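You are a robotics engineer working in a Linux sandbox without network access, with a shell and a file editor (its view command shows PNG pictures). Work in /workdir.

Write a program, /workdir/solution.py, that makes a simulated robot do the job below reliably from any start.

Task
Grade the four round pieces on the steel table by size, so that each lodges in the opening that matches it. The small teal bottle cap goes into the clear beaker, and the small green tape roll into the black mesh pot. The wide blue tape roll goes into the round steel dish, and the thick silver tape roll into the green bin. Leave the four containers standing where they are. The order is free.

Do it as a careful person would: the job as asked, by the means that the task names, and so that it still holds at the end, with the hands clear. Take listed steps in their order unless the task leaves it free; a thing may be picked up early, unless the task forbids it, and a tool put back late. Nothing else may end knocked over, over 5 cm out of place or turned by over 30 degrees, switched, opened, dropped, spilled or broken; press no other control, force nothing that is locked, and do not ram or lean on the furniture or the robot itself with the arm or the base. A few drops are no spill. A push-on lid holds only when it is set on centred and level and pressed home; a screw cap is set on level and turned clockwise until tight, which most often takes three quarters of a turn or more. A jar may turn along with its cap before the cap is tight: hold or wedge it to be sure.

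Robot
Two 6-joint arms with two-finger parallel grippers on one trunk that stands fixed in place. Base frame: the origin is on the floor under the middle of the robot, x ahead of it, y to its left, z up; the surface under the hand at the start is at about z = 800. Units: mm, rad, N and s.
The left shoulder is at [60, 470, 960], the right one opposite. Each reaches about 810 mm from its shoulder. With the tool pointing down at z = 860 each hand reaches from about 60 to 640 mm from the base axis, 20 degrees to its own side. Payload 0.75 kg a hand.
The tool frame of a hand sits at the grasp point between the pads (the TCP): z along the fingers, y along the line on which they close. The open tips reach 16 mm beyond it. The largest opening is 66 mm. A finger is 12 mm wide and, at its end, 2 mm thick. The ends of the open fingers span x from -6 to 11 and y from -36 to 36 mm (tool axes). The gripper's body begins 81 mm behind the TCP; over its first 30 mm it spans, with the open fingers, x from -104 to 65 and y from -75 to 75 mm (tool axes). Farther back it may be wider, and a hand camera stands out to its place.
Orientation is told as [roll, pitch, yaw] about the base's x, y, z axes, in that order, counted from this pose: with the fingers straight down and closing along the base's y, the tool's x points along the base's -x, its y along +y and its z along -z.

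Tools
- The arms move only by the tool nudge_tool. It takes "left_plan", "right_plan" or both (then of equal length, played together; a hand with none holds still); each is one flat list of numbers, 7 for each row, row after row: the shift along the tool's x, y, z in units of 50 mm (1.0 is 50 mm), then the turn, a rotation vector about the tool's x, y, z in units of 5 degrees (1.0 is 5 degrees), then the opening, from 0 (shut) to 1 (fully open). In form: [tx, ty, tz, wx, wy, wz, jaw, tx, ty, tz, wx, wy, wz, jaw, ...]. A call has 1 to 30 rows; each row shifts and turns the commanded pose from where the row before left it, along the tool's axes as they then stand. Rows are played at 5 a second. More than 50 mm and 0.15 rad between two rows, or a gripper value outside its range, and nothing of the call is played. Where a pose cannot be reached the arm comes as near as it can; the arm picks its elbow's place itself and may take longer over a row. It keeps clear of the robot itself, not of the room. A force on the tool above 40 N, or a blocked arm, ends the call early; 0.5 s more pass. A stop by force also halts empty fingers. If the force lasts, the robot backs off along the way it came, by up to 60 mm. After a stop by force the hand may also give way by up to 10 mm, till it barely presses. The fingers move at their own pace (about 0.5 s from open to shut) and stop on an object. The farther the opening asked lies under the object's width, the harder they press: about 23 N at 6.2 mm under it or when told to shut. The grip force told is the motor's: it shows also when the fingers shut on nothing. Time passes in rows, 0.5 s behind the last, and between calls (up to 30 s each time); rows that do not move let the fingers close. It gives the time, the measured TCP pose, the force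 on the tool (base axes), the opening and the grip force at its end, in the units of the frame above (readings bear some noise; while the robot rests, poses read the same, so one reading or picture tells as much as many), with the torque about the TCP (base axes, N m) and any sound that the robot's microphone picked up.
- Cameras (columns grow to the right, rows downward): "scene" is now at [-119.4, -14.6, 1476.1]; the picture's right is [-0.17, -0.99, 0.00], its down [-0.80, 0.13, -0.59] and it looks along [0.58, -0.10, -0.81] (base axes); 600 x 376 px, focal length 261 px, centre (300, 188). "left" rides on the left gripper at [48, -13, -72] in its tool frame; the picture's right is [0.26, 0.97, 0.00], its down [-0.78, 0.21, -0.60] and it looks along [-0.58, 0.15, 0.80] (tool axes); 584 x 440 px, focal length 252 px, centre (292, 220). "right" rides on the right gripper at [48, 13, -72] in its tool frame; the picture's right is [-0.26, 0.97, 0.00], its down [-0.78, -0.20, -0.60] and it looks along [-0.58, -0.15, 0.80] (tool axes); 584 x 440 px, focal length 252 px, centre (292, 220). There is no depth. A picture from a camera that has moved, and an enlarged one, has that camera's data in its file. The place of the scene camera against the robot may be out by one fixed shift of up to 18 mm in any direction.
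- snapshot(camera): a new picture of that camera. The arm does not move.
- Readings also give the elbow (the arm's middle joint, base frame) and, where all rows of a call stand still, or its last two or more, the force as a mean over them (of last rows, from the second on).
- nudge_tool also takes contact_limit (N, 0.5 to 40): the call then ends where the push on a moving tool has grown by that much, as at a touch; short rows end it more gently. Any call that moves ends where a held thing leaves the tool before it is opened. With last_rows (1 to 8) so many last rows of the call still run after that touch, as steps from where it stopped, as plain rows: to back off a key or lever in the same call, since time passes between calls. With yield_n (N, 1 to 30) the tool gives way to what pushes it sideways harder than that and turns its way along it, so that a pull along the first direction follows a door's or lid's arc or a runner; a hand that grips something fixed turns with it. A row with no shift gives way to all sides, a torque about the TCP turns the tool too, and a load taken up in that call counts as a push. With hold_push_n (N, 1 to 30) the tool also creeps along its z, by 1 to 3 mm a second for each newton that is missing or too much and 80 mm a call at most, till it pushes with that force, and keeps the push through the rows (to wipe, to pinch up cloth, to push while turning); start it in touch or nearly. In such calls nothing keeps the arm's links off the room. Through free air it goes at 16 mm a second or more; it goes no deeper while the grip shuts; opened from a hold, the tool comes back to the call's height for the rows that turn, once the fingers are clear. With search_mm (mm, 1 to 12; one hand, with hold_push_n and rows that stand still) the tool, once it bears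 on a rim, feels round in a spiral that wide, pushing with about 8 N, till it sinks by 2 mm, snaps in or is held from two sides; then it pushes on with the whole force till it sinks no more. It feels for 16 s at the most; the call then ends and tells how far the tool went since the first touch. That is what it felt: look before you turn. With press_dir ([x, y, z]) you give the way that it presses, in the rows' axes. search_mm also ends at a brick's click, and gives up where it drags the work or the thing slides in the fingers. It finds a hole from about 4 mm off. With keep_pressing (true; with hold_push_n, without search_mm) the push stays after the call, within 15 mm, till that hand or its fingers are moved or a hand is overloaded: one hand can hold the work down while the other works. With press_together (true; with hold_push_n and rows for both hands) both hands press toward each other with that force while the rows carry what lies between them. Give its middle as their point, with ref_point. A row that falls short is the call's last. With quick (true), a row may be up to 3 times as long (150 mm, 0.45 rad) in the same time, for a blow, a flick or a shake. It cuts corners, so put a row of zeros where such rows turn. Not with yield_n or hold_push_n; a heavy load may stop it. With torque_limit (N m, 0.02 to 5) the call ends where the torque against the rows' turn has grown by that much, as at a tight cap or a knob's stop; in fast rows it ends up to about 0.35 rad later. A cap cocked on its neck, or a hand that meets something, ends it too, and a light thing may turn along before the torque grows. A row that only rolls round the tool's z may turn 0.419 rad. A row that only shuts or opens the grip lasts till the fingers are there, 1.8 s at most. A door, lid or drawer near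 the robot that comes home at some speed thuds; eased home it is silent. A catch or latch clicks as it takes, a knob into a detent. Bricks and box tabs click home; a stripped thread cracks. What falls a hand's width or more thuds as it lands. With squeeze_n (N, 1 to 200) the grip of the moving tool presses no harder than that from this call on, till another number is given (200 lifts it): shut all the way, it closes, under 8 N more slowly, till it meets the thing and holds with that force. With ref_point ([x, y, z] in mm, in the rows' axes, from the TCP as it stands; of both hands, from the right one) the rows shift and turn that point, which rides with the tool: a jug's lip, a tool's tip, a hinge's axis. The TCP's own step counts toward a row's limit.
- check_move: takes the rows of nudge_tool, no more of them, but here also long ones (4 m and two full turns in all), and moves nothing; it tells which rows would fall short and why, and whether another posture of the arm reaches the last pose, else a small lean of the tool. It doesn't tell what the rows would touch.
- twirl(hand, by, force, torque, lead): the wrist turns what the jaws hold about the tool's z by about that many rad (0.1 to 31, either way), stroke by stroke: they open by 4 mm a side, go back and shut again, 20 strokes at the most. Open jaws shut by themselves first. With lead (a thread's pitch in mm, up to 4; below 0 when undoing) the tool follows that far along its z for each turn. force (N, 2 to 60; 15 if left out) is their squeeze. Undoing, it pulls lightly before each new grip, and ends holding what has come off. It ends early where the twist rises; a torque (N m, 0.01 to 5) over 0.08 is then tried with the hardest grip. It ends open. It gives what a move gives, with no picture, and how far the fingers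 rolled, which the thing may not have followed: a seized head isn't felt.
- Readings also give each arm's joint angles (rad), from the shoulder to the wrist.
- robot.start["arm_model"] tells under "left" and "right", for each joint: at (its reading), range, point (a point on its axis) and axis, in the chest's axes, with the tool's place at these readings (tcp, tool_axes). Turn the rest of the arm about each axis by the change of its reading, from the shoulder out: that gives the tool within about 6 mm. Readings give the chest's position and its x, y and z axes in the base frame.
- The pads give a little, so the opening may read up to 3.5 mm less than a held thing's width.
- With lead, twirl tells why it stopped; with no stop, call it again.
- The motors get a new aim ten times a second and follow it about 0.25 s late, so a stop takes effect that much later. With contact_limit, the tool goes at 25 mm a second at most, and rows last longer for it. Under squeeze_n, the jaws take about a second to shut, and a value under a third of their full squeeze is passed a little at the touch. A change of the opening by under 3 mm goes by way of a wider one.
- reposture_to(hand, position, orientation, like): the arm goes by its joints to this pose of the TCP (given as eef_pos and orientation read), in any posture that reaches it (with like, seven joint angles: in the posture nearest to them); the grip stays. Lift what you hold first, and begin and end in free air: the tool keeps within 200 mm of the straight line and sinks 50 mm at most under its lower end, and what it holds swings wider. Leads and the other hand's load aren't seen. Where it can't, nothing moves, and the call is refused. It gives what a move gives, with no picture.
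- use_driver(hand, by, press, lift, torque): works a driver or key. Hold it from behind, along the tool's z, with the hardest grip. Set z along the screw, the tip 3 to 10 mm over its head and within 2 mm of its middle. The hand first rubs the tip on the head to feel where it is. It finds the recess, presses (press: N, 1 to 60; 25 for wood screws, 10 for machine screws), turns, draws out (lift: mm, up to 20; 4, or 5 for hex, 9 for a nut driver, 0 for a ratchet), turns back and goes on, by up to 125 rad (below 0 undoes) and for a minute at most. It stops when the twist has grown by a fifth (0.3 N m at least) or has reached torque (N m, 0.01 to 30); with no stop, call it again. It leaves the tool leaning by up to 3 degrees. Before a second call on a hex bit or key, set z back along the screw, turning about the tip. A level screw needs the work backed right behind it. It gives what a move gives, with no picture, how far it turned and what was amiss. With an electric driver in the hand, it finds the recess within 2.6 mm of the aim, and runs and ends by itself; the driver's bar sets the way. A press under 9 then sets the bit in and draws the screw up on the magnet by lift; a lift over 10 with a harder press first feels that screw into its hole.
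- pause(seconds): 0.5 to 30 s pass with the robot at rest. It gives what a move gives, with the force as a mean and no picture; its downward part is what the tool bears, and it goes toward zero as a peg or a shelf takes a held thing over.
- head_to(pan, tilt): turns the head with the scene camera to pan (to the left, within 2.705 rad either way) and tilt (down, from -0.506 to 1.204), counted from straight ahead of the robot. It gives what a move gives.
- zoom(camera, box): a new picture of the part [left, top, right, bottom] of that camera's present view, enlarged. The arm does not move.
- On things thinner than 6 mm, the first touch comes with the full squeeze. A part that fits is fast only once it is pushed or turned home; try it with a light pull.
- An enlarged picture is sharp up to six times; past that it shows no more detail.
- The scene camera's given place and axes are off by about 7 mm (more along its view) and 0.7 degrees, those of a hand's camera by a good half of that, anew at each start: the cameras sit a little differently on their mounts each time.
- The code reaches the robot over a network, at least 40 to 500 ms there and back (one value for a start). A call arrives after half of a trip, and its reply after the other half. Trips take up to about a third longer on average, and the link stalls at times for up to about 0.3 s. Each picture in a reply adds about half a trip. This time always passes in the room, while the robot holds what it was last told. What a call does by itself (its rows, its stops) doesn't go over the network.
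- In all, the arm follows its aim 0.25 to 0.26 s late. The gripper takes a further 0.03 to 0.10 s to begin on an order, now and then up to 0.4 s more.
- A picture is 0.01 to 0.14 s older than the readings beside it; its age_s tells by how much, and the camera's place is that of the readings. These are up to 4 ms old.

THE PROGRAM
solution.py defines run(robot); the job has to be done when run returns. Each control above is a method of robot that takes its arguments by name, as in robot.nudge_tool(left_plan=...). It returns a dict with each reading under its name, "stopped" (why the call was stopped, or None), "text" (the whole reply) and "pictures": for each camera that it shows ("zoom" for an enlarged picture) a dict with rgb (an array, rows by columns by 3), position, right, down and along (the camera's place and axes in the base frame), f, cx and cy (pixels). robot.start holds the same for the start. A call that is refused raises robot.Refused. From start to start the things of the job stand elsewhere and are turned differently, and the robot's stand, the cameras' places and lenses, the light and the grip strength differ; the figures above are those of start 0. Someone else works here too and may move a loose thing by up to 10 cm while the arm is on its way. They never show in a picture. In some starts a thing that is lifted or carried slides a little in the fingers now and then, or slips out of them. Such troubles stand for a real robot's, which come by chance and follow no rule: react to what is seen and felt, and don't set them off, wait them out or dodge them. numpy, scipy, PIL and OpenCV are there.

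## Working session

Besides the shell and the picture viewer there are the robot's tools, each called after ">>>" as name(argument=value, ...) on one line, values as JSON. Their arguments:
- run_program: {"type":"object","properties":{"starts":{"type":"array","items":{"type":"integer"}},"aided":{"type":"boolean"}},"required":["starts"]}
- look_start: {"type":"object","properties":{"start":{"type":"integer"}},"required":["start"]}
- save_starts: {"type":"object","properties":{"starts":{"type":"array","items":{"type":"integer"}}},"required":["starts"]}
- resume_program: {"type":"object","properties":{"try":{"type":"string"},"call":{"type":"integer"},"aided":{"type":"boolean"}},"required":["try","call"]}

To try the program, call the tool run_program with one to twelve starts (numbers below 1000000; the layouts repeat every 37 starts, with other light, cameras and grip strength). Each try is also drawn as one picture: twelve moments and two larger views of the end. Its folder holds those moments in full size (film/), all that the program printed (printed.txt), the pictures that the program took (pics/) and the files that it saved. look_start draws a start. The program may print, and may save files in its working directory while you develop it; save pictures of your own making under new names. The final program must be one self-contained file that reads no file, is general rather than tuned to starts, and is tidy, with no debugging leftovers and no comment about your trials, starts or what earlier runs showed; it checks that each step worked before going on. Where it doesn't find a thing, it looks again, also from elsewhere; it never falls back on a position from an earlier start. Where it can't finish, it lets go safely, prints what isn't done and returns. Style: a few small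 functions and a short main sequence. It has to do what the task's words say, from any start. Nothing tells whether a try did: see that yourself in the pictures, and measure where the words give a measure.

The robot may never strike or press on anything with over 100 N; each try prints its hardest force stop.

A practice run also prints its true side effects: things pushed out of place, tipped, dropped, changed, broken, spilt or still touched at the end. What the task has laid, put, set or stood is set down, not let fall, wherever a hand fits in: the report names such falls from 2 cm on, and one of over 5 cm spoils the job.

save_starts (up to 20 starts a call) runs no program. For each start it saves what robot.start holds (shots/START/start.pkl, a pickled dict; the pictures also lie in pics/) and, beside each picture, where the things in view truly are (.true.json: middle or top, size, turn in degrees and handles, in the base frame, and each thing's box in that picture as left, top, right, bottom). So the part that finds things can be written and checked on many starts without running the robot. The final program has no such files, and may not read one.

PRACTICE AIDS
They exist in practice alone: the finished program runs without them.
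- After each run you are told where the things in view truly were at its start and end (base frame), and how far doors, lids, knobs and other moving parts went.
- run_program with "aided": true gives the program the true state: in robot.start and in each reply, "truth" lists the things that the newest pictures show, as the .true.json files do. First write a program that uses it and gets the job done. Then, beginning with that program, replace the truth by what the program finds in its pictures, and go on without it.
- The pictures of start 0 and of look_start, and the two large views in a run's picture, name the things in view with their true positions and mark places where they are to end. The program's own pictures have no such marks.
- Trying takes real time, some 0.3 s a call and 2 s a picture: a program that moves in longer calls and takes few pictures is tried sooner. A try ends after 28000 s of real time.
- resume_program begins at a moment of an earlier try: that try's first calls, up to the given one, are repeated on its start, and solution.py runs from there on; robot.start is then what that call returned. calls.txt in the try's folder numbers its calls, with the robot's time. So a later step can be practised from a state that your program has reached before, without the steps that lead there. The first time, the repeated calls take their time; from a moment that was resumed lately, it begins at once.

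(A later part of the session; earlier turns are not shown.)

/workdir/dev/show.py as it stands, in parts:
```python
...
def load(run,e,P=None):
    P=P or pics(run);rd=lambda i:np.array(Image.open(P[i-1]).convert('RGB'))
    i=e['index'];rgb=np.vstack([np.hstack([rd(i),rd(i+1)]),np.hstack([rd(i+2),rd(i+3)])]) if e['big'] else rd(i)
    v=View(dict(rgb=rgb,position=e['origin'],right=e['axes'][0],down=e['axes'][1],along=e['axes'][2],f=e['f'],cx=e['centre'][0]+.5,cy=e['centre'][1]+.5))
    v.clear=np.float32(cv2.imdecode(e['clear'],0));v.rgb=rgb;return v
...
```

>>> run_program(starts=[38,56,90,74,75,76,92,77,78,82,83,85], aided=true)

```text
start 38: the program ran to its end; ended at 291 s after 175 calls; force stops 0; side effects: none; picture: runs/011_start38/film.png
truly, at the start (base frame, mm): lid middle [400.0, 10.0, 812.0], turned -90.0 degrees; lab beaker middle [591.0, 21.0, 847.0], turned -61.0 degrees; insulating tape middle [411.0, -223.0, 809.0], turned -121.0 degrees; pen pot middle [507.0, -96.0, 849.0], turned 175.0 degrees; masking tape middle [410.0, 134.0, 812.0], turned -92.0 degrees; steel parts dish middle [635.0, 227.0, 821.0], turned 23.0 degrees; duct tape middle [382.0, -411.0, 824.0], turned -44.0 degrees; green parts bin middle [615.0, -391.0, 862.0], turned 169.0 degrees
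truly, at the end (base frame, mm): lid middle [600.0, 13.0, 816.0], turned -76.0 degrees; lab beaker middle [591.0, 21.0, 847.0], turned -60.0 degrees; insulating tape middle [508.0, -96.0, 813.0], turned 144.0 degrees; pen pot middle [506.0, -98.0, 849.0], turned 175.0 degrees; masking tape middle [637.0, 227.0, 826.0], turned -84.0 degrees; steel parts dish middle [635.0, 227.0, 821.0], turned 23.0 degrees; duct tape middle [616.0, -420.0, 828.0], turned -53.0 degrees; green parts bin middle [615.0, -391.0, 862.0], turned 169.0 degrees
clock 289 real 531 calls 175

start 56: the program ran to its end; ended at 257 s after 186 calls; force stops 0; side effects: none; picture: runs/011_start56/film.png
truly, at the start (base frame, mm): lid middle [350.0, -52.0, 812.0], turned -90.0 degrees; lab beaker middle [593.0, -39.0, 847.0], turned 8.0 degrees; insulating tape middle [431.0, -45.0, 809.0], turned -139.0 degrees; pen pot middle [538.0, -153.0, 849.0], turned -9.0 degrees; masking tape middle [356.0, 97.0, 812.0], turned -49.0 degrees; steel parts dish middle [581.0, 161.0, 821.0], turned -135.0 degrees; duct tape middle [331.0, -429.0, 824.0], turned -27.0 degrees; green parts bin middle [547.0, -389.0, 862.0], turned -165.0 degrees
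truly, at the end (base frame, mm): lab beaker middle [593.0, -39.0, 847.0], turned 9.0 degrees; insulating tape middle [541.0, -150.0, 813.0], turned 135.0 degrees; pen pot middle [538.0, -153.0, 849.0], turned -9.0 degrees; masking tape middle [585.0, 165.0, 826.0], turned -57.0 degrees; steel parts dish middle [581.0, 161.0, 821.0], turned -135.0 degrees; duct tape middle [555.0, -410.0, 828.0], turned -28.0 degrees; green parts bin middle [547.0, -389.0, 862.0], turned -165.0 degrees
clock 256 real 515 calls 186

start 90: the program ran to its end; ended at 243 s after 188 calls; force stops 0; side effects: none; picture: runs/011_start90/film.png
truly, at the start (base frame, mm): lid middle [400.0, 14.0, 812.0], turned -90.0 degrees; lab beaker middle [527.0, 109.0, 847.0], turned 83.0 degrees; insulating tape middle [413.0, -81.0, 809.0], turned -151.0 degrees; pen pot middle [639.0, -45.0, 849.0], turned 164.0 degrees; masking tape middle [441.0, 233.0, 812.0], turned -8.0 degrees; steel parts dish middle [710.0, 126.0, 821.0], turned -43.0 degrees; duct tape middle [383.0, -316.0, 824.0], turned -112.0 degrees; green parts bin middle [594.0, -425.0, 862.0], turned -176.0 degrees
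truly, at the end (base frame, mm): lid middle [528.0, 110.0, 816.0], turned -74.0 degrees; lab beaker middle [527.0, 109.0, 847.0], turned 83.0 degrees; insulating tape middle [640.0, -41.0, 813.0], turned -160.0 degrees; pen pot middle [637.0, -44.0, 849.0], turned 163.0 degrees; masking tape middle [713.0, 122.0, 826.0], turned -40.0 degrees; steel parts dish middle [710.0, 126.0, 821.0], turned -43.0 degrees; duct tape middle [602.0, -467.0, 828.0], turned -146.0 degrees; green parts bin middle [594.0, -425.0, 862.0], turned -176.0 degrees
clock 242 real 487 calls 188

start 74: the program ran to its end; ended at 312 s after 201 calls; force stops 0; side effects: masking tape on the floor; picture: runs/011_start74/film.png
truly, at the start (base frame, mm): lid middle [400.0, -81.0, 812.0], turned -90.0 degrees; lab beaker middle [506.0, -71.0, 847.0], turned 103.0 degrees; insulating tape middle [406.0, -177.0, 809.0], turned 131.0 degrees; pen pot middle [606.0, -190.0, 849.0], turned 35.0 degrees; masking tape middle [395.0, 94.0, 812.0], turned 62.0 degrees; steel parts dish middle [593.0, 181.0, 821.0], turned 38.0 degrees; duct tape middle [416.0, -307.0, 824.0], turned 14.0 degrees; green parts bin middle [655.0, -456.0, 862.0], turned -27.0 degrees
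truly, at the end (base frame, mm): lab beaker middle [505.0, -70.0, 847.0], turned 103.0 degrees; insulating tape middle [607.0, -187.0, 813.0], turned 23.0 degrees; pen pot middle [607.0, -190.0, 849.0], turned 35.0 degrees; masking tape middle [279.0, -11.0, 38.0], turned 129.0 degrees; steel parts dish middle [593.0, 181.0, 821.0], turned 38.0 degrees; duct tape middle [650.0, -464.0, 828.0], turned -41.0 degrees; green parts bin middle [655.0, -456.0, 862.0], turned -27.0 degrees
Setback: the blue roll slipped out of the fingers.
Giving up: the blue roll is nowhere to be seen.
Not done: the blue roll is not in the dish.
clock 311 real 629 calls 201

start 75: the program ran to its end; ended at 290 s after 191 calls; force stops 0; side effects: none; picture: runs/011_start75/film.png
truly, at the start (base frame, mm): lid middle [400.0, 10.0, 812.0], turned -90.0 degrees; lab beaker middle [591.0, 21.0, 847.0], turned -61.0 degrees; insulating tape middle [411.0, -223.0, 809.0], turned -121.0 degrees; pen pot middle [507.0, -96.0, 849.0], turned 175.0 degrees; masking tape middle [410.0, 134.0, 812.0], turned -92.0 degrees; steel parts dish middle [635.0, 227.0, 821.0], turned 23.0 degrees; duct tape middle [382.0, -411.0, 824.0], turned -44.0 degrees; green parts bin middle [615.0, -391.0, 862.0], turned 169.0 degrees
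truly, at the end (base frame, mm): lid middle [597.0, 13.0, 816.0], turned -75.0 degrees; lab beaker middle [590.0, 21.0, 847.0], turned -60.0 degrees; insulating tape middle [509.0, -95.0, 813.0], turned 156.0 degrees; pen pot middle [508.0, -96.0, 849.0], turned 175.0 degrees; masking tape middle [636.0, 231.0, 826.0], turned -53.0 degrees; steel parts dish middle [635.0, 227.0, 821.0], turned 23.0 degrees; duct tape middle [616.0, -417.0, 828.0], turned -54.0 degrees; green parts bin middle [615.0, -391.0, 862.0], turned 169.0 degrees
Setback: the blue roll is no longer under the hand.
clock 289 real 552 calls 191

start 76: the program ran to its end; ended at 316 s after 221 calls; force stops 0; side effects: none; picture: runs/011_start76/film.png
truly, at the start (base frame, mm): lid middle [350.0, 39.0, 812.0], turned -90.0 degrees; lab beaker middle [562.0, 58.0, 847.0], turned 171.0 degrees; insulating tape middle [381.0, -165.0, 809.0], turned -63.0 degrees; pen pot middle [514.0, -60.0, 849.0], turned -64.0 degrees; masking tape middle [336.0, 280.0, 812.0], turned 130.0 degrees; steel parts dish middle [542.0, 250.0, 821.0], turned -60.0 degrees; duct tape middle [354.0, -299.0, 824.0], turned -85.0 degrees; green parts bin middle [611.0, -336.0, 862.0], turned -177.0 degrees
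truly, at the end (base frame, mm): lid middle [564.0, 49.0, 816.0], turned -79.0 degrees; lab beaker middle [563.0, 59.0, 847.0], turned 171.0 degrees; insulating tape middle [514.0, -61.0, 813.0], turned -152.0 degrees; pen pot middle [514.0, -59.0, 849.0], turned -64.0 degrees; masking tape middle [544.0, 254.0, 826.0], turned 111.0 degrees; steel parts dish middle [542.0, 250.0, 821.0], turned -59.0 degrees; duct tape middle [615.0, -303.0, 828.0], turned -116.0 degrees; green parts bin middle [611.0, -336.0, 862.0], turned -177.0 degrees
Setback: the silver roll slipped out of the fingers.
Setback: the blue roll slipped out of the fingers.
clock 315 real 606 calls 221

start 92: the program ran to its end; ended at 275 s after 190 calls; force stops 0; side effects: none; picture: runs/011_start92/film.png
truly, at the start (base frame, mm): lid middle [350.0, 114.0, 812.0], turned -90.0 degrees; lab beaker middle [560.0, 122.0, 847.0], turned 73.0 degrees; insulating tape middle [331.0, 17.0, 809.0], turned -45.0 degrees; pen pot middle [448.0, 72.0, 849.0], turned 64.0 degrees; masking tape middle [356.0, 212.0, 812.0], turned 79.0 degrees; steel parts dish middle [520.0, 264.0, 821.0], turned -90.0 degrees; duct tape middle [334.0, -149.0, 824.0], turned -69.0 degrees; green parts bin middle [532.0, -173.0, 862.0], turned 4.0 degrees
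truly, at the end (base frame, mm): lid middle [563.0, 123.0, 816.0], turned -58.0 degrees; lab beaker middle [560.0, 122.0, 847.0], turned 73.0 degrees; insulating tape middle [452.0, 70.0, 813.0], turned 35.0 degrees; pen pot middle [448.0, 70.0, 849.0], turned 63.0 degrees; masking tape middle [522.0, 268.0, 826.0], turned 81.0 degrees; steel parts dish middle [520.0, 264.0, 821.0], turned -90.0 degrees; duct tape middle [532.0, -187.0, 828.0], turned -105.0 degrees; green parts bin middle [532.0, -173.0, 862.0], turned 4.0 degrees
clock 273 real 541 calls 190

start 77: the program ran to its end; ended at 330 s after 216 calls; force stops 0; side effects: masking tape on the floor; picture: runs/011_start77/film.png
truly, at the start (base frame, mm): lid middle [350.0, -71.0, 812.0], turned -90.0 degrees; lab beaker middle [456.0, -78.0, 847.0], turned 141.0 degrees; insulating tape middle [370.0, -212.0, 809.0], turned 137.0 degrees; pen pot middle [540.0, -195.0, 849.0], turned 1.0 degrees; masking tape middle [348.0, 115.0, 812.0], turned 63.0 degrees; steel parts dish middle [566.0, 177.0, 821.0], turned -18.0 degrees; duct tape middle [336.0, -518.0, 824.0], turned 1.0 degrees; green parts bin middle [571.0, -346.0, 862.0], turned -102.0 degrees
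truly, at the end (base frame, mm): lab beaker middle [455.0, -78.0, 847.0], turned 141.0 degrees; insulating tape middle [544.0, -197.0, 813.0], turned 44.0 degrees; pen pot middle [540.0, -195.0, 849.0], turned 1.0 degrees; steel parts dish middle [566.0, 177.0, 821.0], turned -18.0 degrees; duct tape middle [574.0, -348.0, 828.0], turned 73.0 degrees; green parts bin middle [571.0, -346.0, 862.0], turned -102.0 degrees
Setback: the blue roll is no longer under the hand.
Setback: the blue roll slipped out of the fingers.
Giving up: the blue roll is nowhere to be seen.
Not done: the blue roll is not in the dish.
clock 329 real 612 calls 216

start 78: the program ran to its end; ended at 295 s after 186 calls; force stops 0; side effects: none; picture: runs/011_start78/film.png
truly, at the start (base frame, mm): lid middle [300.0, 22.0, 812.0], turned -90.0 degrees; lab beaker middle [419.0, 77.0, 847.0], turned -4.0 degrees; insulating tape middle [319.0, -75.0, 809.0], turned -133.0 degrees; pen pot middle [510.0, -62.0, 849.0], turned 93.0 degrees; masking tape middle [326.0, 309.0, 812.0], turned -71.0 degrees; steel parts dish middle [562.0, 115.0, 821.0], turned -13.0 degrees; duct tape middle [285.0, -336.0, 824.0], turned 70.0 degrees; green parts bin middle [531.0, -388.0, 862.0], turned 76.0 degrees
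truly, at the end (base frame, mm): lid middle [422.0, 71.0, 816.0], turned -74.0 degrees; lab beaker middle [420.0, 77.0, 847.0], turned -3.0 degrees; insulating tape middle [513.0, -58.0, 813.0], turned 127.0 degrees; pen pot middle [509.0, -59.0, 849.0], turned 93.0 degrees; masking tape middle [560.0, 121.0, 826.0], turned -93.0 degrees; steel parts dish middle [562.0, 115.0, 821.0], turned -13.0 degrees; duct tape middle [531.0, -390.0, 828.0], turned 114.0 degrees; green parts bin middle [531.0, -388.0, 862.0], turned 76.0 degrees
Setback: the green roll is no longer under the hand.
clock 293 real 561 calls 186

start 82: the program ran to its end; ended at 300 s after 216 calls; force stops 0; side effects: none; picture: runs/011_start82/film.png
truly, at the start (base frame, mm): lid middle [350.0, 30.0, 812.0], turned -90.0 degrees; lab beaker middle [467.0, 51.0, 847.0], turned -93.0 degrees; insulating tape middle [345.0, -131.0, 809.0], turned -145.0 degrees; pen pot middle [544.0, -57.0, 849.0], turned 102.0 degrees; masking tape middle [326.0, 196.0, 812.0], turned -137.0 degrees; steel parts dish middle [620.0, 176.0, 821.0], turned 73.0 degrees; duct tape middle [329.0, -248.0, 824.0], turned -1.0 degrees; green parts bin middle [509.0, -405.0, 862.0], turned -180.0 degrees
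truly, at the end (base frame, mm): lid middle [477.0, 43.0, 816.0], turned -70.0 degrees; lab beaker middle [468.0, 51.0, 847.0], turned -93.0 degrees; insulating tape middle [547.0, -51.0, 813.0], turned 124.0 degrees; pen pot middle [547.0, -55.0, 849.0], turned 103.0 degrees; masking tape middle [619.0, 181.0, 826.0], turned -163.0 degrees; steel parts dish middle [620.0, 176.0, 821.0], turned 73.0 degrees; duct tape middle [506.0, -447.0, 828.0], turned -41.0 degrees; green parts bin middle [509.0, -405.0, 862.0], turned -180.0 degrees
Setback: the silver roll is no longer under the hand.
Setback: the green roll did not leave the fingers.
clock 299 real 612 calls 216

start 83: the program ran to its end; ended at 271 s after 191 calls; force stops 0; side effects: none; picture: runs/011_start83/film.png
truly, at the start (base frame, mm): lid middle [350.0, 161.0, 812.0], turned -90.0 degrees; lab beaker middle [470.0, 173.0, 847.0], turned -90.0 degrees; insulating tape middle [357.0, -19.0, 809.0], turned -46.0 degrees; pen pot middle [477.0, 75.0, 849.0], turned 2.0 degrees; masking tape middle [335.0, 301.0, 812.0], turned 98.0 degrees; steel parts dish middle [499.0, 312.0, 821.0], turned -85.0 degrees; duct tape middle [324.0, -185.0, 824.0], turned 24.0 degrees; green parts bin middle [516.0, -168.0, 862.0], turned 10.0 degrees
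truly, at the end (base frame, mm): lid middle [471.0, 169.0, 816.0], turned -80.0 degrees; lab beaker middle [470.0, 172.0, 847.0], turned -90.0 degrees; insulating tape middle [481.0, 74.0, 813.0], turned 34.0 degrees; pen pot middle [477.0, 75.0, 849.0], turned 3.0 degrees; masking tape middle [499.0, 314.0, 826.0], turned 114.0 degrees; steel parts dish middle [499.0, 312.0, 821.0], turned -85.0 degrees; duct tape middle [516.0, -202.0, 828.0], turned -32.0 degrees; green parts bin middle [516.0, -168.0, 862.0], turned 10.0 degrees
Setback: the green roll is no longer under the hand.
clock 270 real 523 calls 191

start 85: the program ran to its end; ended at 258 s after 189 calls; force stops 0; side effects: none; picture: runs/011_start85/film.png
truly, at the start (base frame, mm): lid middle [315.0, 70.0, 812.0], turned -90.0 degrees; lab beaker middle [430.0, 149.0, 847.0], turned -104.0 degrees; insulating tape middle [391.0, -17.0, 809.0], turned -99.0 degrees; pen pot middle [522.0, -30.0, 849.0], turned -5.0 degrees; masking tape middle [311.0, 265.0, 812.0], turned -92.0 degrees; steel parts dish middle [582.0, 235.0, 821.0], turned -102.0 degrees; duct tape middle [315.0, -268.0, 824.0], turned 178.0 degrees; green parts bin middle [524.0, -340.0, 862.0], turned 134.0 degrees
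truly, at the end (base frame, mm): lid middle [437.0, 140.0, 816.0], turned -55.0 degrees; lab beaker middle [430.0, 149.0, 847.0], turned -104.0 degrees; insulating tape middle [526.0, -23.0, 835.0], turned 159.0 degrees; pen pot middle [522.0, -30.0, 849.0], turned -5.0 degrees; masking tape middle [585.0, 234.0, 826.0], turned -88.0 degrees; steel parts dish middle [582.0, 235.0, 821.0], turned -102.0 degrees; duct tape middle [505.0, -345.0, 828.0], turned 77.0 degrees; green parts bin middle [524.0, -340.0, 862.0], turned 134.0 degrees
clock 257 real 503 calls 189
```

```bash
cd /workdir; for s in 74 77 76; do echo == $s; grep -n -B14 -A2 "SETBACK.*slipped" runs/011_start$s/log.txt | sed 's/  */ /g; s/\[ /[/g; s/ \]/]/g' | grep -v "fingers score" | cut -c1-190 | awk '!seen[$0]++' | head -44; done
```

```text
== 74
109-105.2 #67 nudge l 3 [357. 70.1 884.8] [-2.3 -24.1 -46.6] F [1.9 -1.3 5.5] open 45.0 
111-105.2 #68 fit hand pic22 blue roll score 0.67 [394.4 104.6 822.7] moved [2.6 5.3 -2.6] vs true [-0.6 10.6 -2.3] 0.2s
112-107.0 #69 nudge l 3 [357.2 72.1 854.] [-2.5 -24.6 -47.3] F [1.4 -3. 5.9] open 45.0 
114-107.0 #70 fit hand pic23 blue roll score 0.62 [395.5 105.4 823.5] moved [1.1 0.9 0.8] vs true [0.5 11.4 -1.5] 0.1s
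115-108.7 #71 nudge l 2 [359.3 74. 850.1] [-2.3 -24.4 -47.3] F [-0.1 -0.3 5.5] open 45.0 
117-108.7 #72 fit hand pic24 blue roll score 0.63 [395.9 105.2 823.6] moved [0.4 -0.2 0.1] vs true [0.9 11.2 -1.4] 0.2s
118-108.7 #72 homed blue roll goal [360.2 74.6 824.2] off [0.7 -0.1 -25.2]
119-110.7 #73 nudge l 4 [361.6 73.2 838.2] [-2.4 -24.6 -47.1] F [1. -2.4 5.9] open 45.0 
120-112.2 #74 nudge l 4 [360.6 75.2 825.9] [-2.4 -24.6 -47.1] F [1. -2.9 5.4] open 45.0 
121-113.7 #75 nudge l 3 [360.9 75. 825.6] [-2.5 -24.9 -47.1] F [1. -3.3 9.1] open 17.7 
122-115.6 #76 nudge l 6 [362. 73.2 992.4] [-2.5 -25.7 -46.9] F [1.1 -1.2 -7.] open 0.0 
123:115.6 #76 SETBACK pick the blue roll slipped out of the fingers
124-118.7 #77 nudge l 12 [215.8 405.2 1120.9] [-2.1 1.8 -0.2] F [0.7 -0.7 -7.1] open 65.5 heard: thud
125-119.8 #78 nudge l 2 [219.6 400.5 1118.8] [-1.9 2.3 -0.3] F [-5.4 4.6 -5.9] open 65.5 
== 77
140-121.4 #80 nudge l 2 [334.2 3.4 888.1] [-3.5 -21. -53.4] F [2. -2.4 5.1] open 44.9 
142-121.4 #81 fit hand pic29 blue roll score 0.68 [374.4 35.3 828.4] moved [1.6 3.9 -0.8] vs true [-2.6 2.3 3.4] 0.2s
143-123.2 #82 nudge l 3 [333.4 5.2 858.6] [-3.7 -20.9 -53.5] F [0.9 -3.3 5.] open 44.9 
145-123.2 #83 fit hand pic30 blue roll score 0.67 [375.3 35.7 828.1] moved [0.9 0.4 -0.3] vs true [-1.7 2.7 3.1] 0.1s
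146-124.8 #84 nudge l 2 [336.3 8.5 854.4] [-3.7 -20.9 -53.1] F [1.8 -2.4 5.2] open 44.9 
148-124.8 #85 fit hand pic31 blue roll score 0.67 [375.8 35.4 828.] moved [0.5 -0.3 -0.1] vs true [-1.2 2.4 3.] 0.1s
149-124.8 #85 homed blue roll goal [337.5 8.1 828.7] off [0.4 -0.5 -25.2]
150-126.7 #86 nudge l 4 [336.9 7.5 842.4] [-3.6 -21. -53.1] F [1.5 -2.8 5.4] open 44.9 
151-128.2 #87 nudge l 4 [337.1 8.5 829.6] [-3.5 -21.1 -53.3] F [1.4 -4. 6.6] open 44.9 
152-129.9 #88 nudge l 3 [337.1 9.6 828.] [-3.4 -21. -53.4] F [-2.9 1.8 5.7] open 17.4 
153-132.7 #89 nudge l 6 [339.9 7.3 994.6] [-3.7 -21.9 -53.5] F [-4.7 7.3 -2.9] open 0.0 stopped in row 6 (left hand): the held thing left the tool; the commanded pose is now the measured one
154:132.7 #89 SETBACK pick the blue roll slipped out of the fingers
155-136.1 #90 nudge l 14 [219.8 402.1 1118.2] [-2.8 2.7 -0.2] F [5.1 -2.3 -1.9] open 65.9 
156-137.2 #91 nudge l 2 [217.3 401.2 1116.5] [-3.3 1.3 -0.2] F [8.2 -1.8 9.2] open 65.9 
== 76
25- 22.7 #11 nudge r 3 [330. -256.5 979.5] [-0.6 -5.6 30.3] F [11.5 10.5 0.9] open 47.0 
26- 24.2 #12 nudge r 4 [331.3 -253.3 940.3] [-0.3 -6. 30.9] F [0.9 1. 6.8] open 47.0 
27- 25.6 #13 nudge r 3 [332. -255. 906.2] [-0.1 -6.1 30.6] F [1.7 2.1 7.8] open 47.0 
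29- 25.6 #14 fit hand pic6 silver roll score 0.87 [353. -295.8 850.2] moved [-0.2 1. 0.5] vs true [-1. 3.2 2.2] 0.2s
30- 27.4 #15 nudge r 3 [331.5 -252.3 879.] [0. -6.1 30.3] F [3.1 1.1 6.2] open 47.0 
32- 27.4 #16 fit hand pic7 silver roll score 0.84 [352.8 -295.8 850.2] moved [-0.2 -0. -0.] vs true [-1.2 3.2 2.2] 0.1s
33- 27.4 #16 homed silver roll goal [331. -252.9 844.5] off [0.3 -1.6 -34.6]
34- 29.4 #17 nudge r 4 [333.5 -254.1 866.3] [0. -6.1 30.3] F [1.9 1.9 6.4] open 47.0 
35- 30.9 #18 nudge r 4 [330.7 -252.1 854.6] [-0.3 -6.3 30.8] F [2.8 1.7 6.9] open 47.0 
36- 32.3 #19 nudge r 3 [331.2 -253. 845.2] [-0.3 -6.2 30.5] F [2. 2.3 7.] open 47.0 
37- 33.8 #20 nudge r 3 [331.3 -253.5 844.8] [-0.2 -6.1 30.4] F [-1.9 1.2 6.9] open 18.8 
38- 36.0 #21 nudge r 6 [333.8 -252.2 1006.3] [0.1 -7. 30.2] F [3.3 1.4 6.3] open 0.0 stopped in row 6 (right hand): the held thing left the tool; the commanded pose is now the measured one
39: 36.0 #21 SETBACK pick the silver roll slipped out of the fingers
40- 38.4 #22 nudge r 8 [218.9 -400.9 1109.5] [-0.2 0.6 0.5] F [0.1 0.2 -7.8] open 65.9 
41- 39.5 #23 nudge r 2 [218.8 -400.3 1120.] [0.2 -1.1 -0.1] F [1.3 -1.2 -8.] open 65.9 
--
145-130.8 #90 nudge l 4 [308.3 238.4 941.7] [-0.9 0.4 -35.1] F [0.5 -0.4 6.5] open 44.9 
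146-132.3 #91 nudge l 4 [310.8 236.3 900.6] [-0.8 0.3 -35.] F [1.8 -1.9 6.1] open 44.9 
147-133.4 #92 nudge l 2 [310.9 235.8 882.6] [-0.8 -0.2 -34.9] F [1.2 -1.4 6.6] open 44.9 
149-133.4 #93 fit hand pic37 blue roll score 0.68 [335.7 278.6 825.5] moved [1.1 0.9 -0.2] vs true [-0.3 -1.4 0.5] 0.2s
150-135.2 #94 nudge l 3 [312.9 238.9 853.7] [-0.7 0.1 -34.8] F [0.2 -2.3 5.4] open 44.9 
152-135.2 #95 fit hand pic38 blue roll score 0.67 [335.8 279. 825.7] moved [0. 0.5 0.2] vs true [-0.2 -1. 0.7] 0.1s
153-135.2 #95 homed blue roll goal [312.1 238.2 825.7] off [-0.9 -0.9 -27.4]
154-137.2 #96 nudge l 4 [312.9 239. 841.1] [-0.7 0. -34.7] F [2.1 -1.3 7.] open 44.9 
155-138.7 #97 nudge l 4 [312.4 238.1 829.2] [-1. 0. -35.1] F [2.2 -1.8 5.9] open 44.9 
156-139.8 #98 nudge l 2 [311.3 238.9 825.9] [-1. 0. -35.1] F [2.4 -1.6 6.3] open 44.9 
157-141.3 #99 nudge l 3 [311.3 239. 825.4] [-1. 0.1 -35.1] F [-2.1 3.7 7.2] open 15.3 
158-143.6 #100 nudge l 6 [313.2 236.9 987.5] [-1.1 -1. -35.4] F [4.1 -2.8 4.9] open 0.0 stopped in row 6 (left hand): the held thing left the tool; the commanded pose is now the measured one
159:143.6 #100 SETBACK pick the blue roll slipped out of the fingers
160-145.9 #101 nudge l 8 [220.1 401.3 1111.2] [-0.2 2.1 -0.5] F [1.2 -1. -7.3] open 65.9 
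161-147.0 #102 nudge l 2 [218.4 400.2 1121.] [-0.6 0.4 0.1] F [2.6 1.4 -6.7] open 65.9 
```

View /workdir/runs/011_start74/film.png

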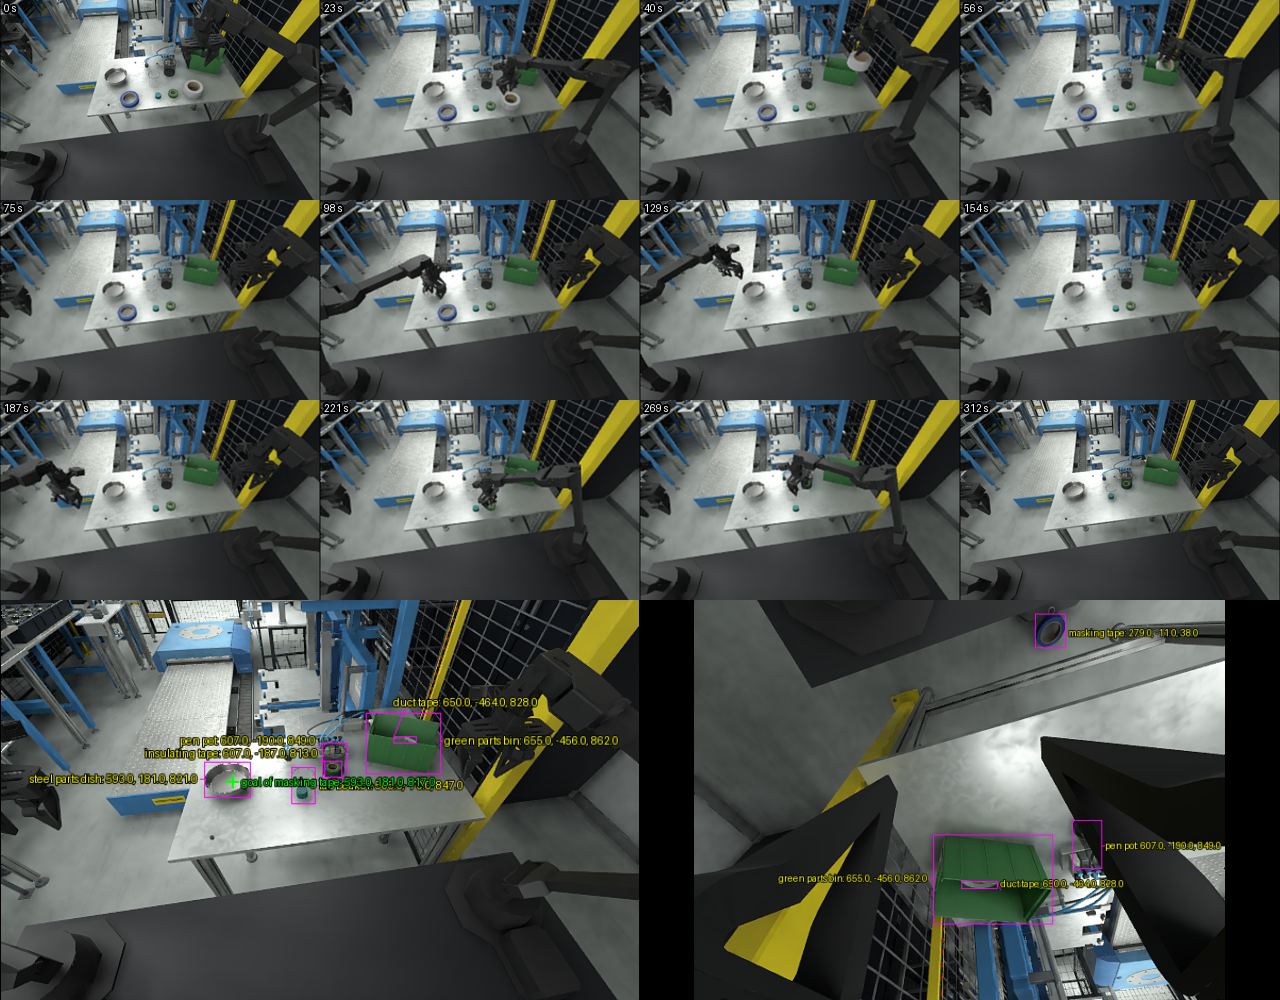

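```bash
cd /workdir; sed -n 73,78p runs/011_start74/calls.txt | cut -c1-300; ls runs/011_start74; for s in 38 56 90 74 75 76 92 77 78 82 83 85; do echo == $s; grep "CHECK\|SETBACK p" runs/011_start$s/log.txt | sed 's/  */ /g; s/\[ /[/g; s/ \]/]/g; s/believed.*ERROR/ERROR/' | cut -c1-150; done
```

```text
73 110.7 s nudge_tool
74 112.2 s nudge_tool
75 113.7 s nudge_tool
76 115.6 s nudge_tool
77 118.7 s nudge_tool
78 119.8 s nudge_tool
calls.txt
film
film.png
log.pkl
log.txt
pics
printed.txt
solution.py
== 38
 54.3 #31 CHECK bin grip [1.3 -46.9 -7.6] want [-3.7 -17.1 -73.8] ERROR [5. -13.1 1.7]
143.4 #83 CHECK dish grip [2. 45.9 0.3] want [0. 2.3 -12.7] ERROR [0.8 -0.6 2.3]
204.8 #119 CHECK pot grip [3.1 -23.8 1.3] want [-2. 0. -32.6] ERROR [0.6 -0.6 3.3]
270.7 #161 CHECK beaker grip [2. 0.6 0.5] want [0. 0. 0.9] ERROR [0.9 -2.3 0.1]
== 56
 49.2 #41 CHECK bin grip [3.5 -47.2 -8.2] want [7.8 -16. -92.4] ERROR [2.9 -5.5 2.4]
126.9 #91 CHECK dish grip [-1. 46.6 -0.6] want [2.3 0. -14.4] ERROR [2.5 2.6 1.8]
183.9 #130 CHECK pot grip [2.3 -23. 0.5] want [0. -2. -29.4] ERROR [-0.2 0. 2.7]
240.2 #172 CHECK beaker grip [3.5 0.2 0.1] want [4.1 4.1 1.8] ERROR [1.6 0.4 0.1]
== 90
 45.8 #34 CHECK bin grip [-0.1 -46.7 -4.1] want [8.6 -34.5 -95.3] ERROR [-0.4 -6. 0.5]
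123.7 #96 CHECK dish grip [0.6 45. -1.5] want [7. 4.7 -1.1] ERROR [-0.2 -7.5 1.1]
175.0 #134 CHECK pot grip [3.2 -23.5 6.] want [-2. -2. 3.2] ERROR [1.1 0. -1.]
227.2 #175 CHECK beaker grip [0.9 1. -1.4] want [0. 0. -3.7] ERROR [0.5 0.9 -2.]
== 74
 46.6 #29 CHECK bin grip [4.3 -47. -4.] want [-7.6 -15.8 -70.4] ERROR [-4.4 2.8 1.1]
115.6 #76 SETBACK pick the blue roll slipped out of the fingers
238.0 #147 CHECK pot grip [3.4 -23.9 1.7] want [0. 0. -26.7] ERROR [-0.8 1.1 2.8]
295.1 #187 CHECK beaker grip [2. -0.8 -2.8] want [4.1 0. -0.8] ERROR [0.5 2.3 -0.9]
== 75
 50.4 #32 CHECK bin grip [0.8 -46.3 -5.8] want [-3.6 -17.1 -73.8] ERROR [1.9 -13.3 1.]
107.0 #69 SETBACK pick the blue roll is no longer under the hand
160.2 #100 CHECK dish grip [0.9 45.9 1.8] want [0. 2.3 -12.8] ERROR [2.1 1.1 1.5]
213.8 #135 CHECK pot grip [3.2 -23.4 1.8] want [-2. 0. -32.8] ERROR [0.6 0.4 1.3]
272.2 #177 CHECK beaker grip [-0.5 -0.7 1.6] want [0. 0. 1.6] ERROR [1.3 -1.2 -0.7]
== 76
 36.0 #21 SETBACK pick the silver roll slipped out of the fingers
 82.2 #57 CHECK bin grip [0.2 -47.1 -7.5] want [-3.2 -0.2 -71.1] ERROR [-0.4 22. -0.2]
143.6 #100 SETBACK pick the blue roll slipped out of the fingers
186.0 #129 CHECK dish grip [3.2 46.3 1.7] want [2.3 2.3 -15.] ERROR [-0.1 0.6 1.2]
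239.1 #165 CHECK pot grip [3.2 -23. 3.1] want [-0. 0. -28.8] ERROR [0.3 0.4 4.5]
298.3 #207 CHECK beaker grip [1.9 2.1 1.] want [0. 0. 0.2] ERROR [-3.2 1.3 1.]
== 92
 60.0 #46 CHECK bin grip [4.2 -47.6 -7.9] want [-2.3 -17.6 -76.9] ERROR [0.8 1.6 -1.6]
143.2 #100 CHECK dish grip [4.3 46.6 -0.5] want [0. 2.3 -14.5] ERROR [2.2 2.6 -1.9]
198.2 #136 CHECK pot grip [2.7 22.9 1.9] want [0. 0. -30.9] ERROR [-0. 0.3 2.5]
256.5 #176 CHECK beaker grip [2. 0.5 0.6] want [4.1 -4.1 -3.6] ERROR [-1.5 2.8 0.3]
== 77
 46.8 #31 CHECK bin grip [1.3 -46.8 -6.8] want [-0.6 -3.1 -89.6] ERROR [3.8 -1.8 0.2]
 93.9 #65 SETBACK pick the blue roll is no longer under the hand
132.7 #89 SETBACK pick the blue roll slipped out of the fingers
258.2 #164 CHECK pot grip [3.5 -23. 4.9] want [0. -2. -31.] ERROR [-1.3 0.3 2.4]
313.2 #202 CHECK beaker grip [1.9 -2. 2.2] want [0. 0. -7.3] ERROR [-0.9 0.9 -0.3]
== 78
 50.3 #28 CHECK bin grip [2.1 -46.8 -5.7] want [0. 0. -90.3] ERROR [-1. -0.5 -0.7]
132.5 #83 CHECK dish grip [0.1 45.7 0.7] want [0. 2.3 -10.] ERROR [-2.9 4.5 0.5]
167.6 #103 SETBACK pick the green roll is no longer under the hand
212.8 #131 CHECK pot grip [3.6 -23.5 1.8] want [-2. 0. -33.1] ERROR [-1.4 1.2 2.1]
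277.4 #173 CHECK beaker grip [4.6 1.5 -1.2] want [0. 0. -3.9] ERROR [3. 0.2 -2.2]
== 82
 24.9 #16 SETBACK pick the silver roll is no longer under the hand
 67.5 #45 CHECK bin grip [-0.5 -46.9 -7.3] want [0.2 -35. -94.2] ERROR [-1.2 -5.1 0.4]
146.5 #108 CHECK dish grip [-0.1 46.8 -0.7] want [0. 2.3 -11.8] ERROR [-4.2 2.5 3.1]
194.6 #141 CHECK pot grip [3. -23.4 1.] want [0. 2. -25.] ERROR [-0.9 0.4 2.]
206.9 #150 SETBACK place the green roll did not leave the fingers
231.6 #165 CHECK pot grip [3.8 -23.2 12.] want [0. -2. -29.7] ERROR [-0.3 0.7 1.3]
284.8 #203 CHECK beaker grip [1.7 -1.9 -1.3] want [4.1 -4.1 -2.8] ERROR [1.1 -1.6 -1.8]
== 83
 49.3 #35 CHECK bin grip [-1.1 -46.4 -7.6] want [9.1 -34. -90.3] ERROR [-8.1 0.2 0.]
122.9 #87 CHECK dish grip [6.6 45.9 -0.2] want [0. 2.3 -15.2] ERROR [-0.2 -0.6 2.7]
155.5 #108 SETBACK pick the green roll is no longer under the hand
200.1 #139 CHECK pot grip [2.9 23.1 4.5] want [0. 2. -36.] ERROR [-0.4 -0.6 3.6]
254.6 #178 CHECK beaker grip [4. 0.4 0.7] want [0. 0. -8.] ERROR [-0. -2.7 -1.5]
== 85
 44.3 #37 CHECK bin grip [5.2 -46.9 -5.9] want [-12.5 -12.2 -92.6] ERROR [-6.1 7.4 -1.2]
119.5 #90 CHECK dish grip [3.8 46.2 -1.3] want [2.3 0. -14.5] ERROR [0. -2.4 0.3]
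172.8 #129 CHECK pot grip [3.2 -24. 6.9] want [0. 2. -27.7] ERROR [-0.8 -0.1 2.9]
243.8 #177 CHECK beaker grip [7. 0.8 0.1] want [0. 0. -7.3] ERROR [-1.2 -2.8 -1.]
```

```bash
cd /workdir/dev; python3 - <<'EOF'
import pickle,glob,numpy as np
np.set_printoptions(suppress=True,linewidth=220,precision=2)
for run in sorted(glob.glob('/workdir/runs/01[01]_*')):
    L=pickle.load(open(run+'/log.pkl','rb'))
    es=[e for e in L if e['big'] and e['span'][0]==110]
    last=[e for e in L if not e['big'] and e['span'][0]==9 and e['name'] in ('bin','dish','pot','beaker')]
    print(run[-12:],' '.join('%s %.2f %.0f;'%(e['name'],e['result'][2],np.linalg.norm((e['result'][0]-e['guess'][0])[:2])) for e in es),'| last',' '.join('%s %.2f'%(e['name'][:4],e['result'][2]) for e in last))
EOF
```

```text
/010_start10  | last 
/010_start16 bin 0.48 23; bin 0.48 23; dish 0.88 7; dish 0.71 8; | last 
/010_start38 bin 0.50 3; bin 0.51 3; | last 
/010_start40  | last 
s/010_start5  | last 
/010_start56 bin 0.51 7; bin 0.52 6; | last 
/011_start38 bin 0.51 5; | last bin 0.25 dish 0.39 pot 0.69 beak 0.37
/011_start56 bin 0.51 7; bin 0.51 7; bin 0.54 7; | last bin 0.15 dish 0.36 pot 0.57 beak 0.39
/011_start74 bin 0.55 8; | last bin 0.25 pot 0.55 beak 0.52
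/011_start75 bin 0.56 11; | last bin 0.26 dish 0.47 pot 0.61 beak 0.32
/011_start76 bin 0.51 19; bin 0.51 21; bin 0.47 20; | last bin 0.25 dish 0.68 pot 0.61 beak 0.45
/011_start77 bin 0.51 2; | last bin 0.15 pot 0.59 beak 0.69
/011_start78 bin 0.48 2; | last bin 0.05 dish 0.37 pot 0.64 beak 0.64
/011_start82 bin 0.57 6; dish 0.70 11; | last bin -0.00 dish 0.45 pot 0.69 pot 0.70 beak 0.63
/011_start83 bin 0.44 11; | last bin 0.19 dish 0.54 pot 0.64 beak 0.57
/011_start85 bin 0.50 12; bin 0.48 12; bin 0.51 11; | last bin -0.00 dish 0.50 pot 0.64 beak 0.72
/011_start90 bin 0.52 6; bin 0.55 5; dish 0.85 1; dish 0.63 0; dish 0.29 10; pot 0.35 3; | last bin -0.00 dish 0.08 pot 0.28 beak 0.63
/011_start92 bin 0.46 15; bin 0.46 16; bin 0.47 16; | last bin 0.15 dish 0.58 pot 0.63 beak 0.61
```

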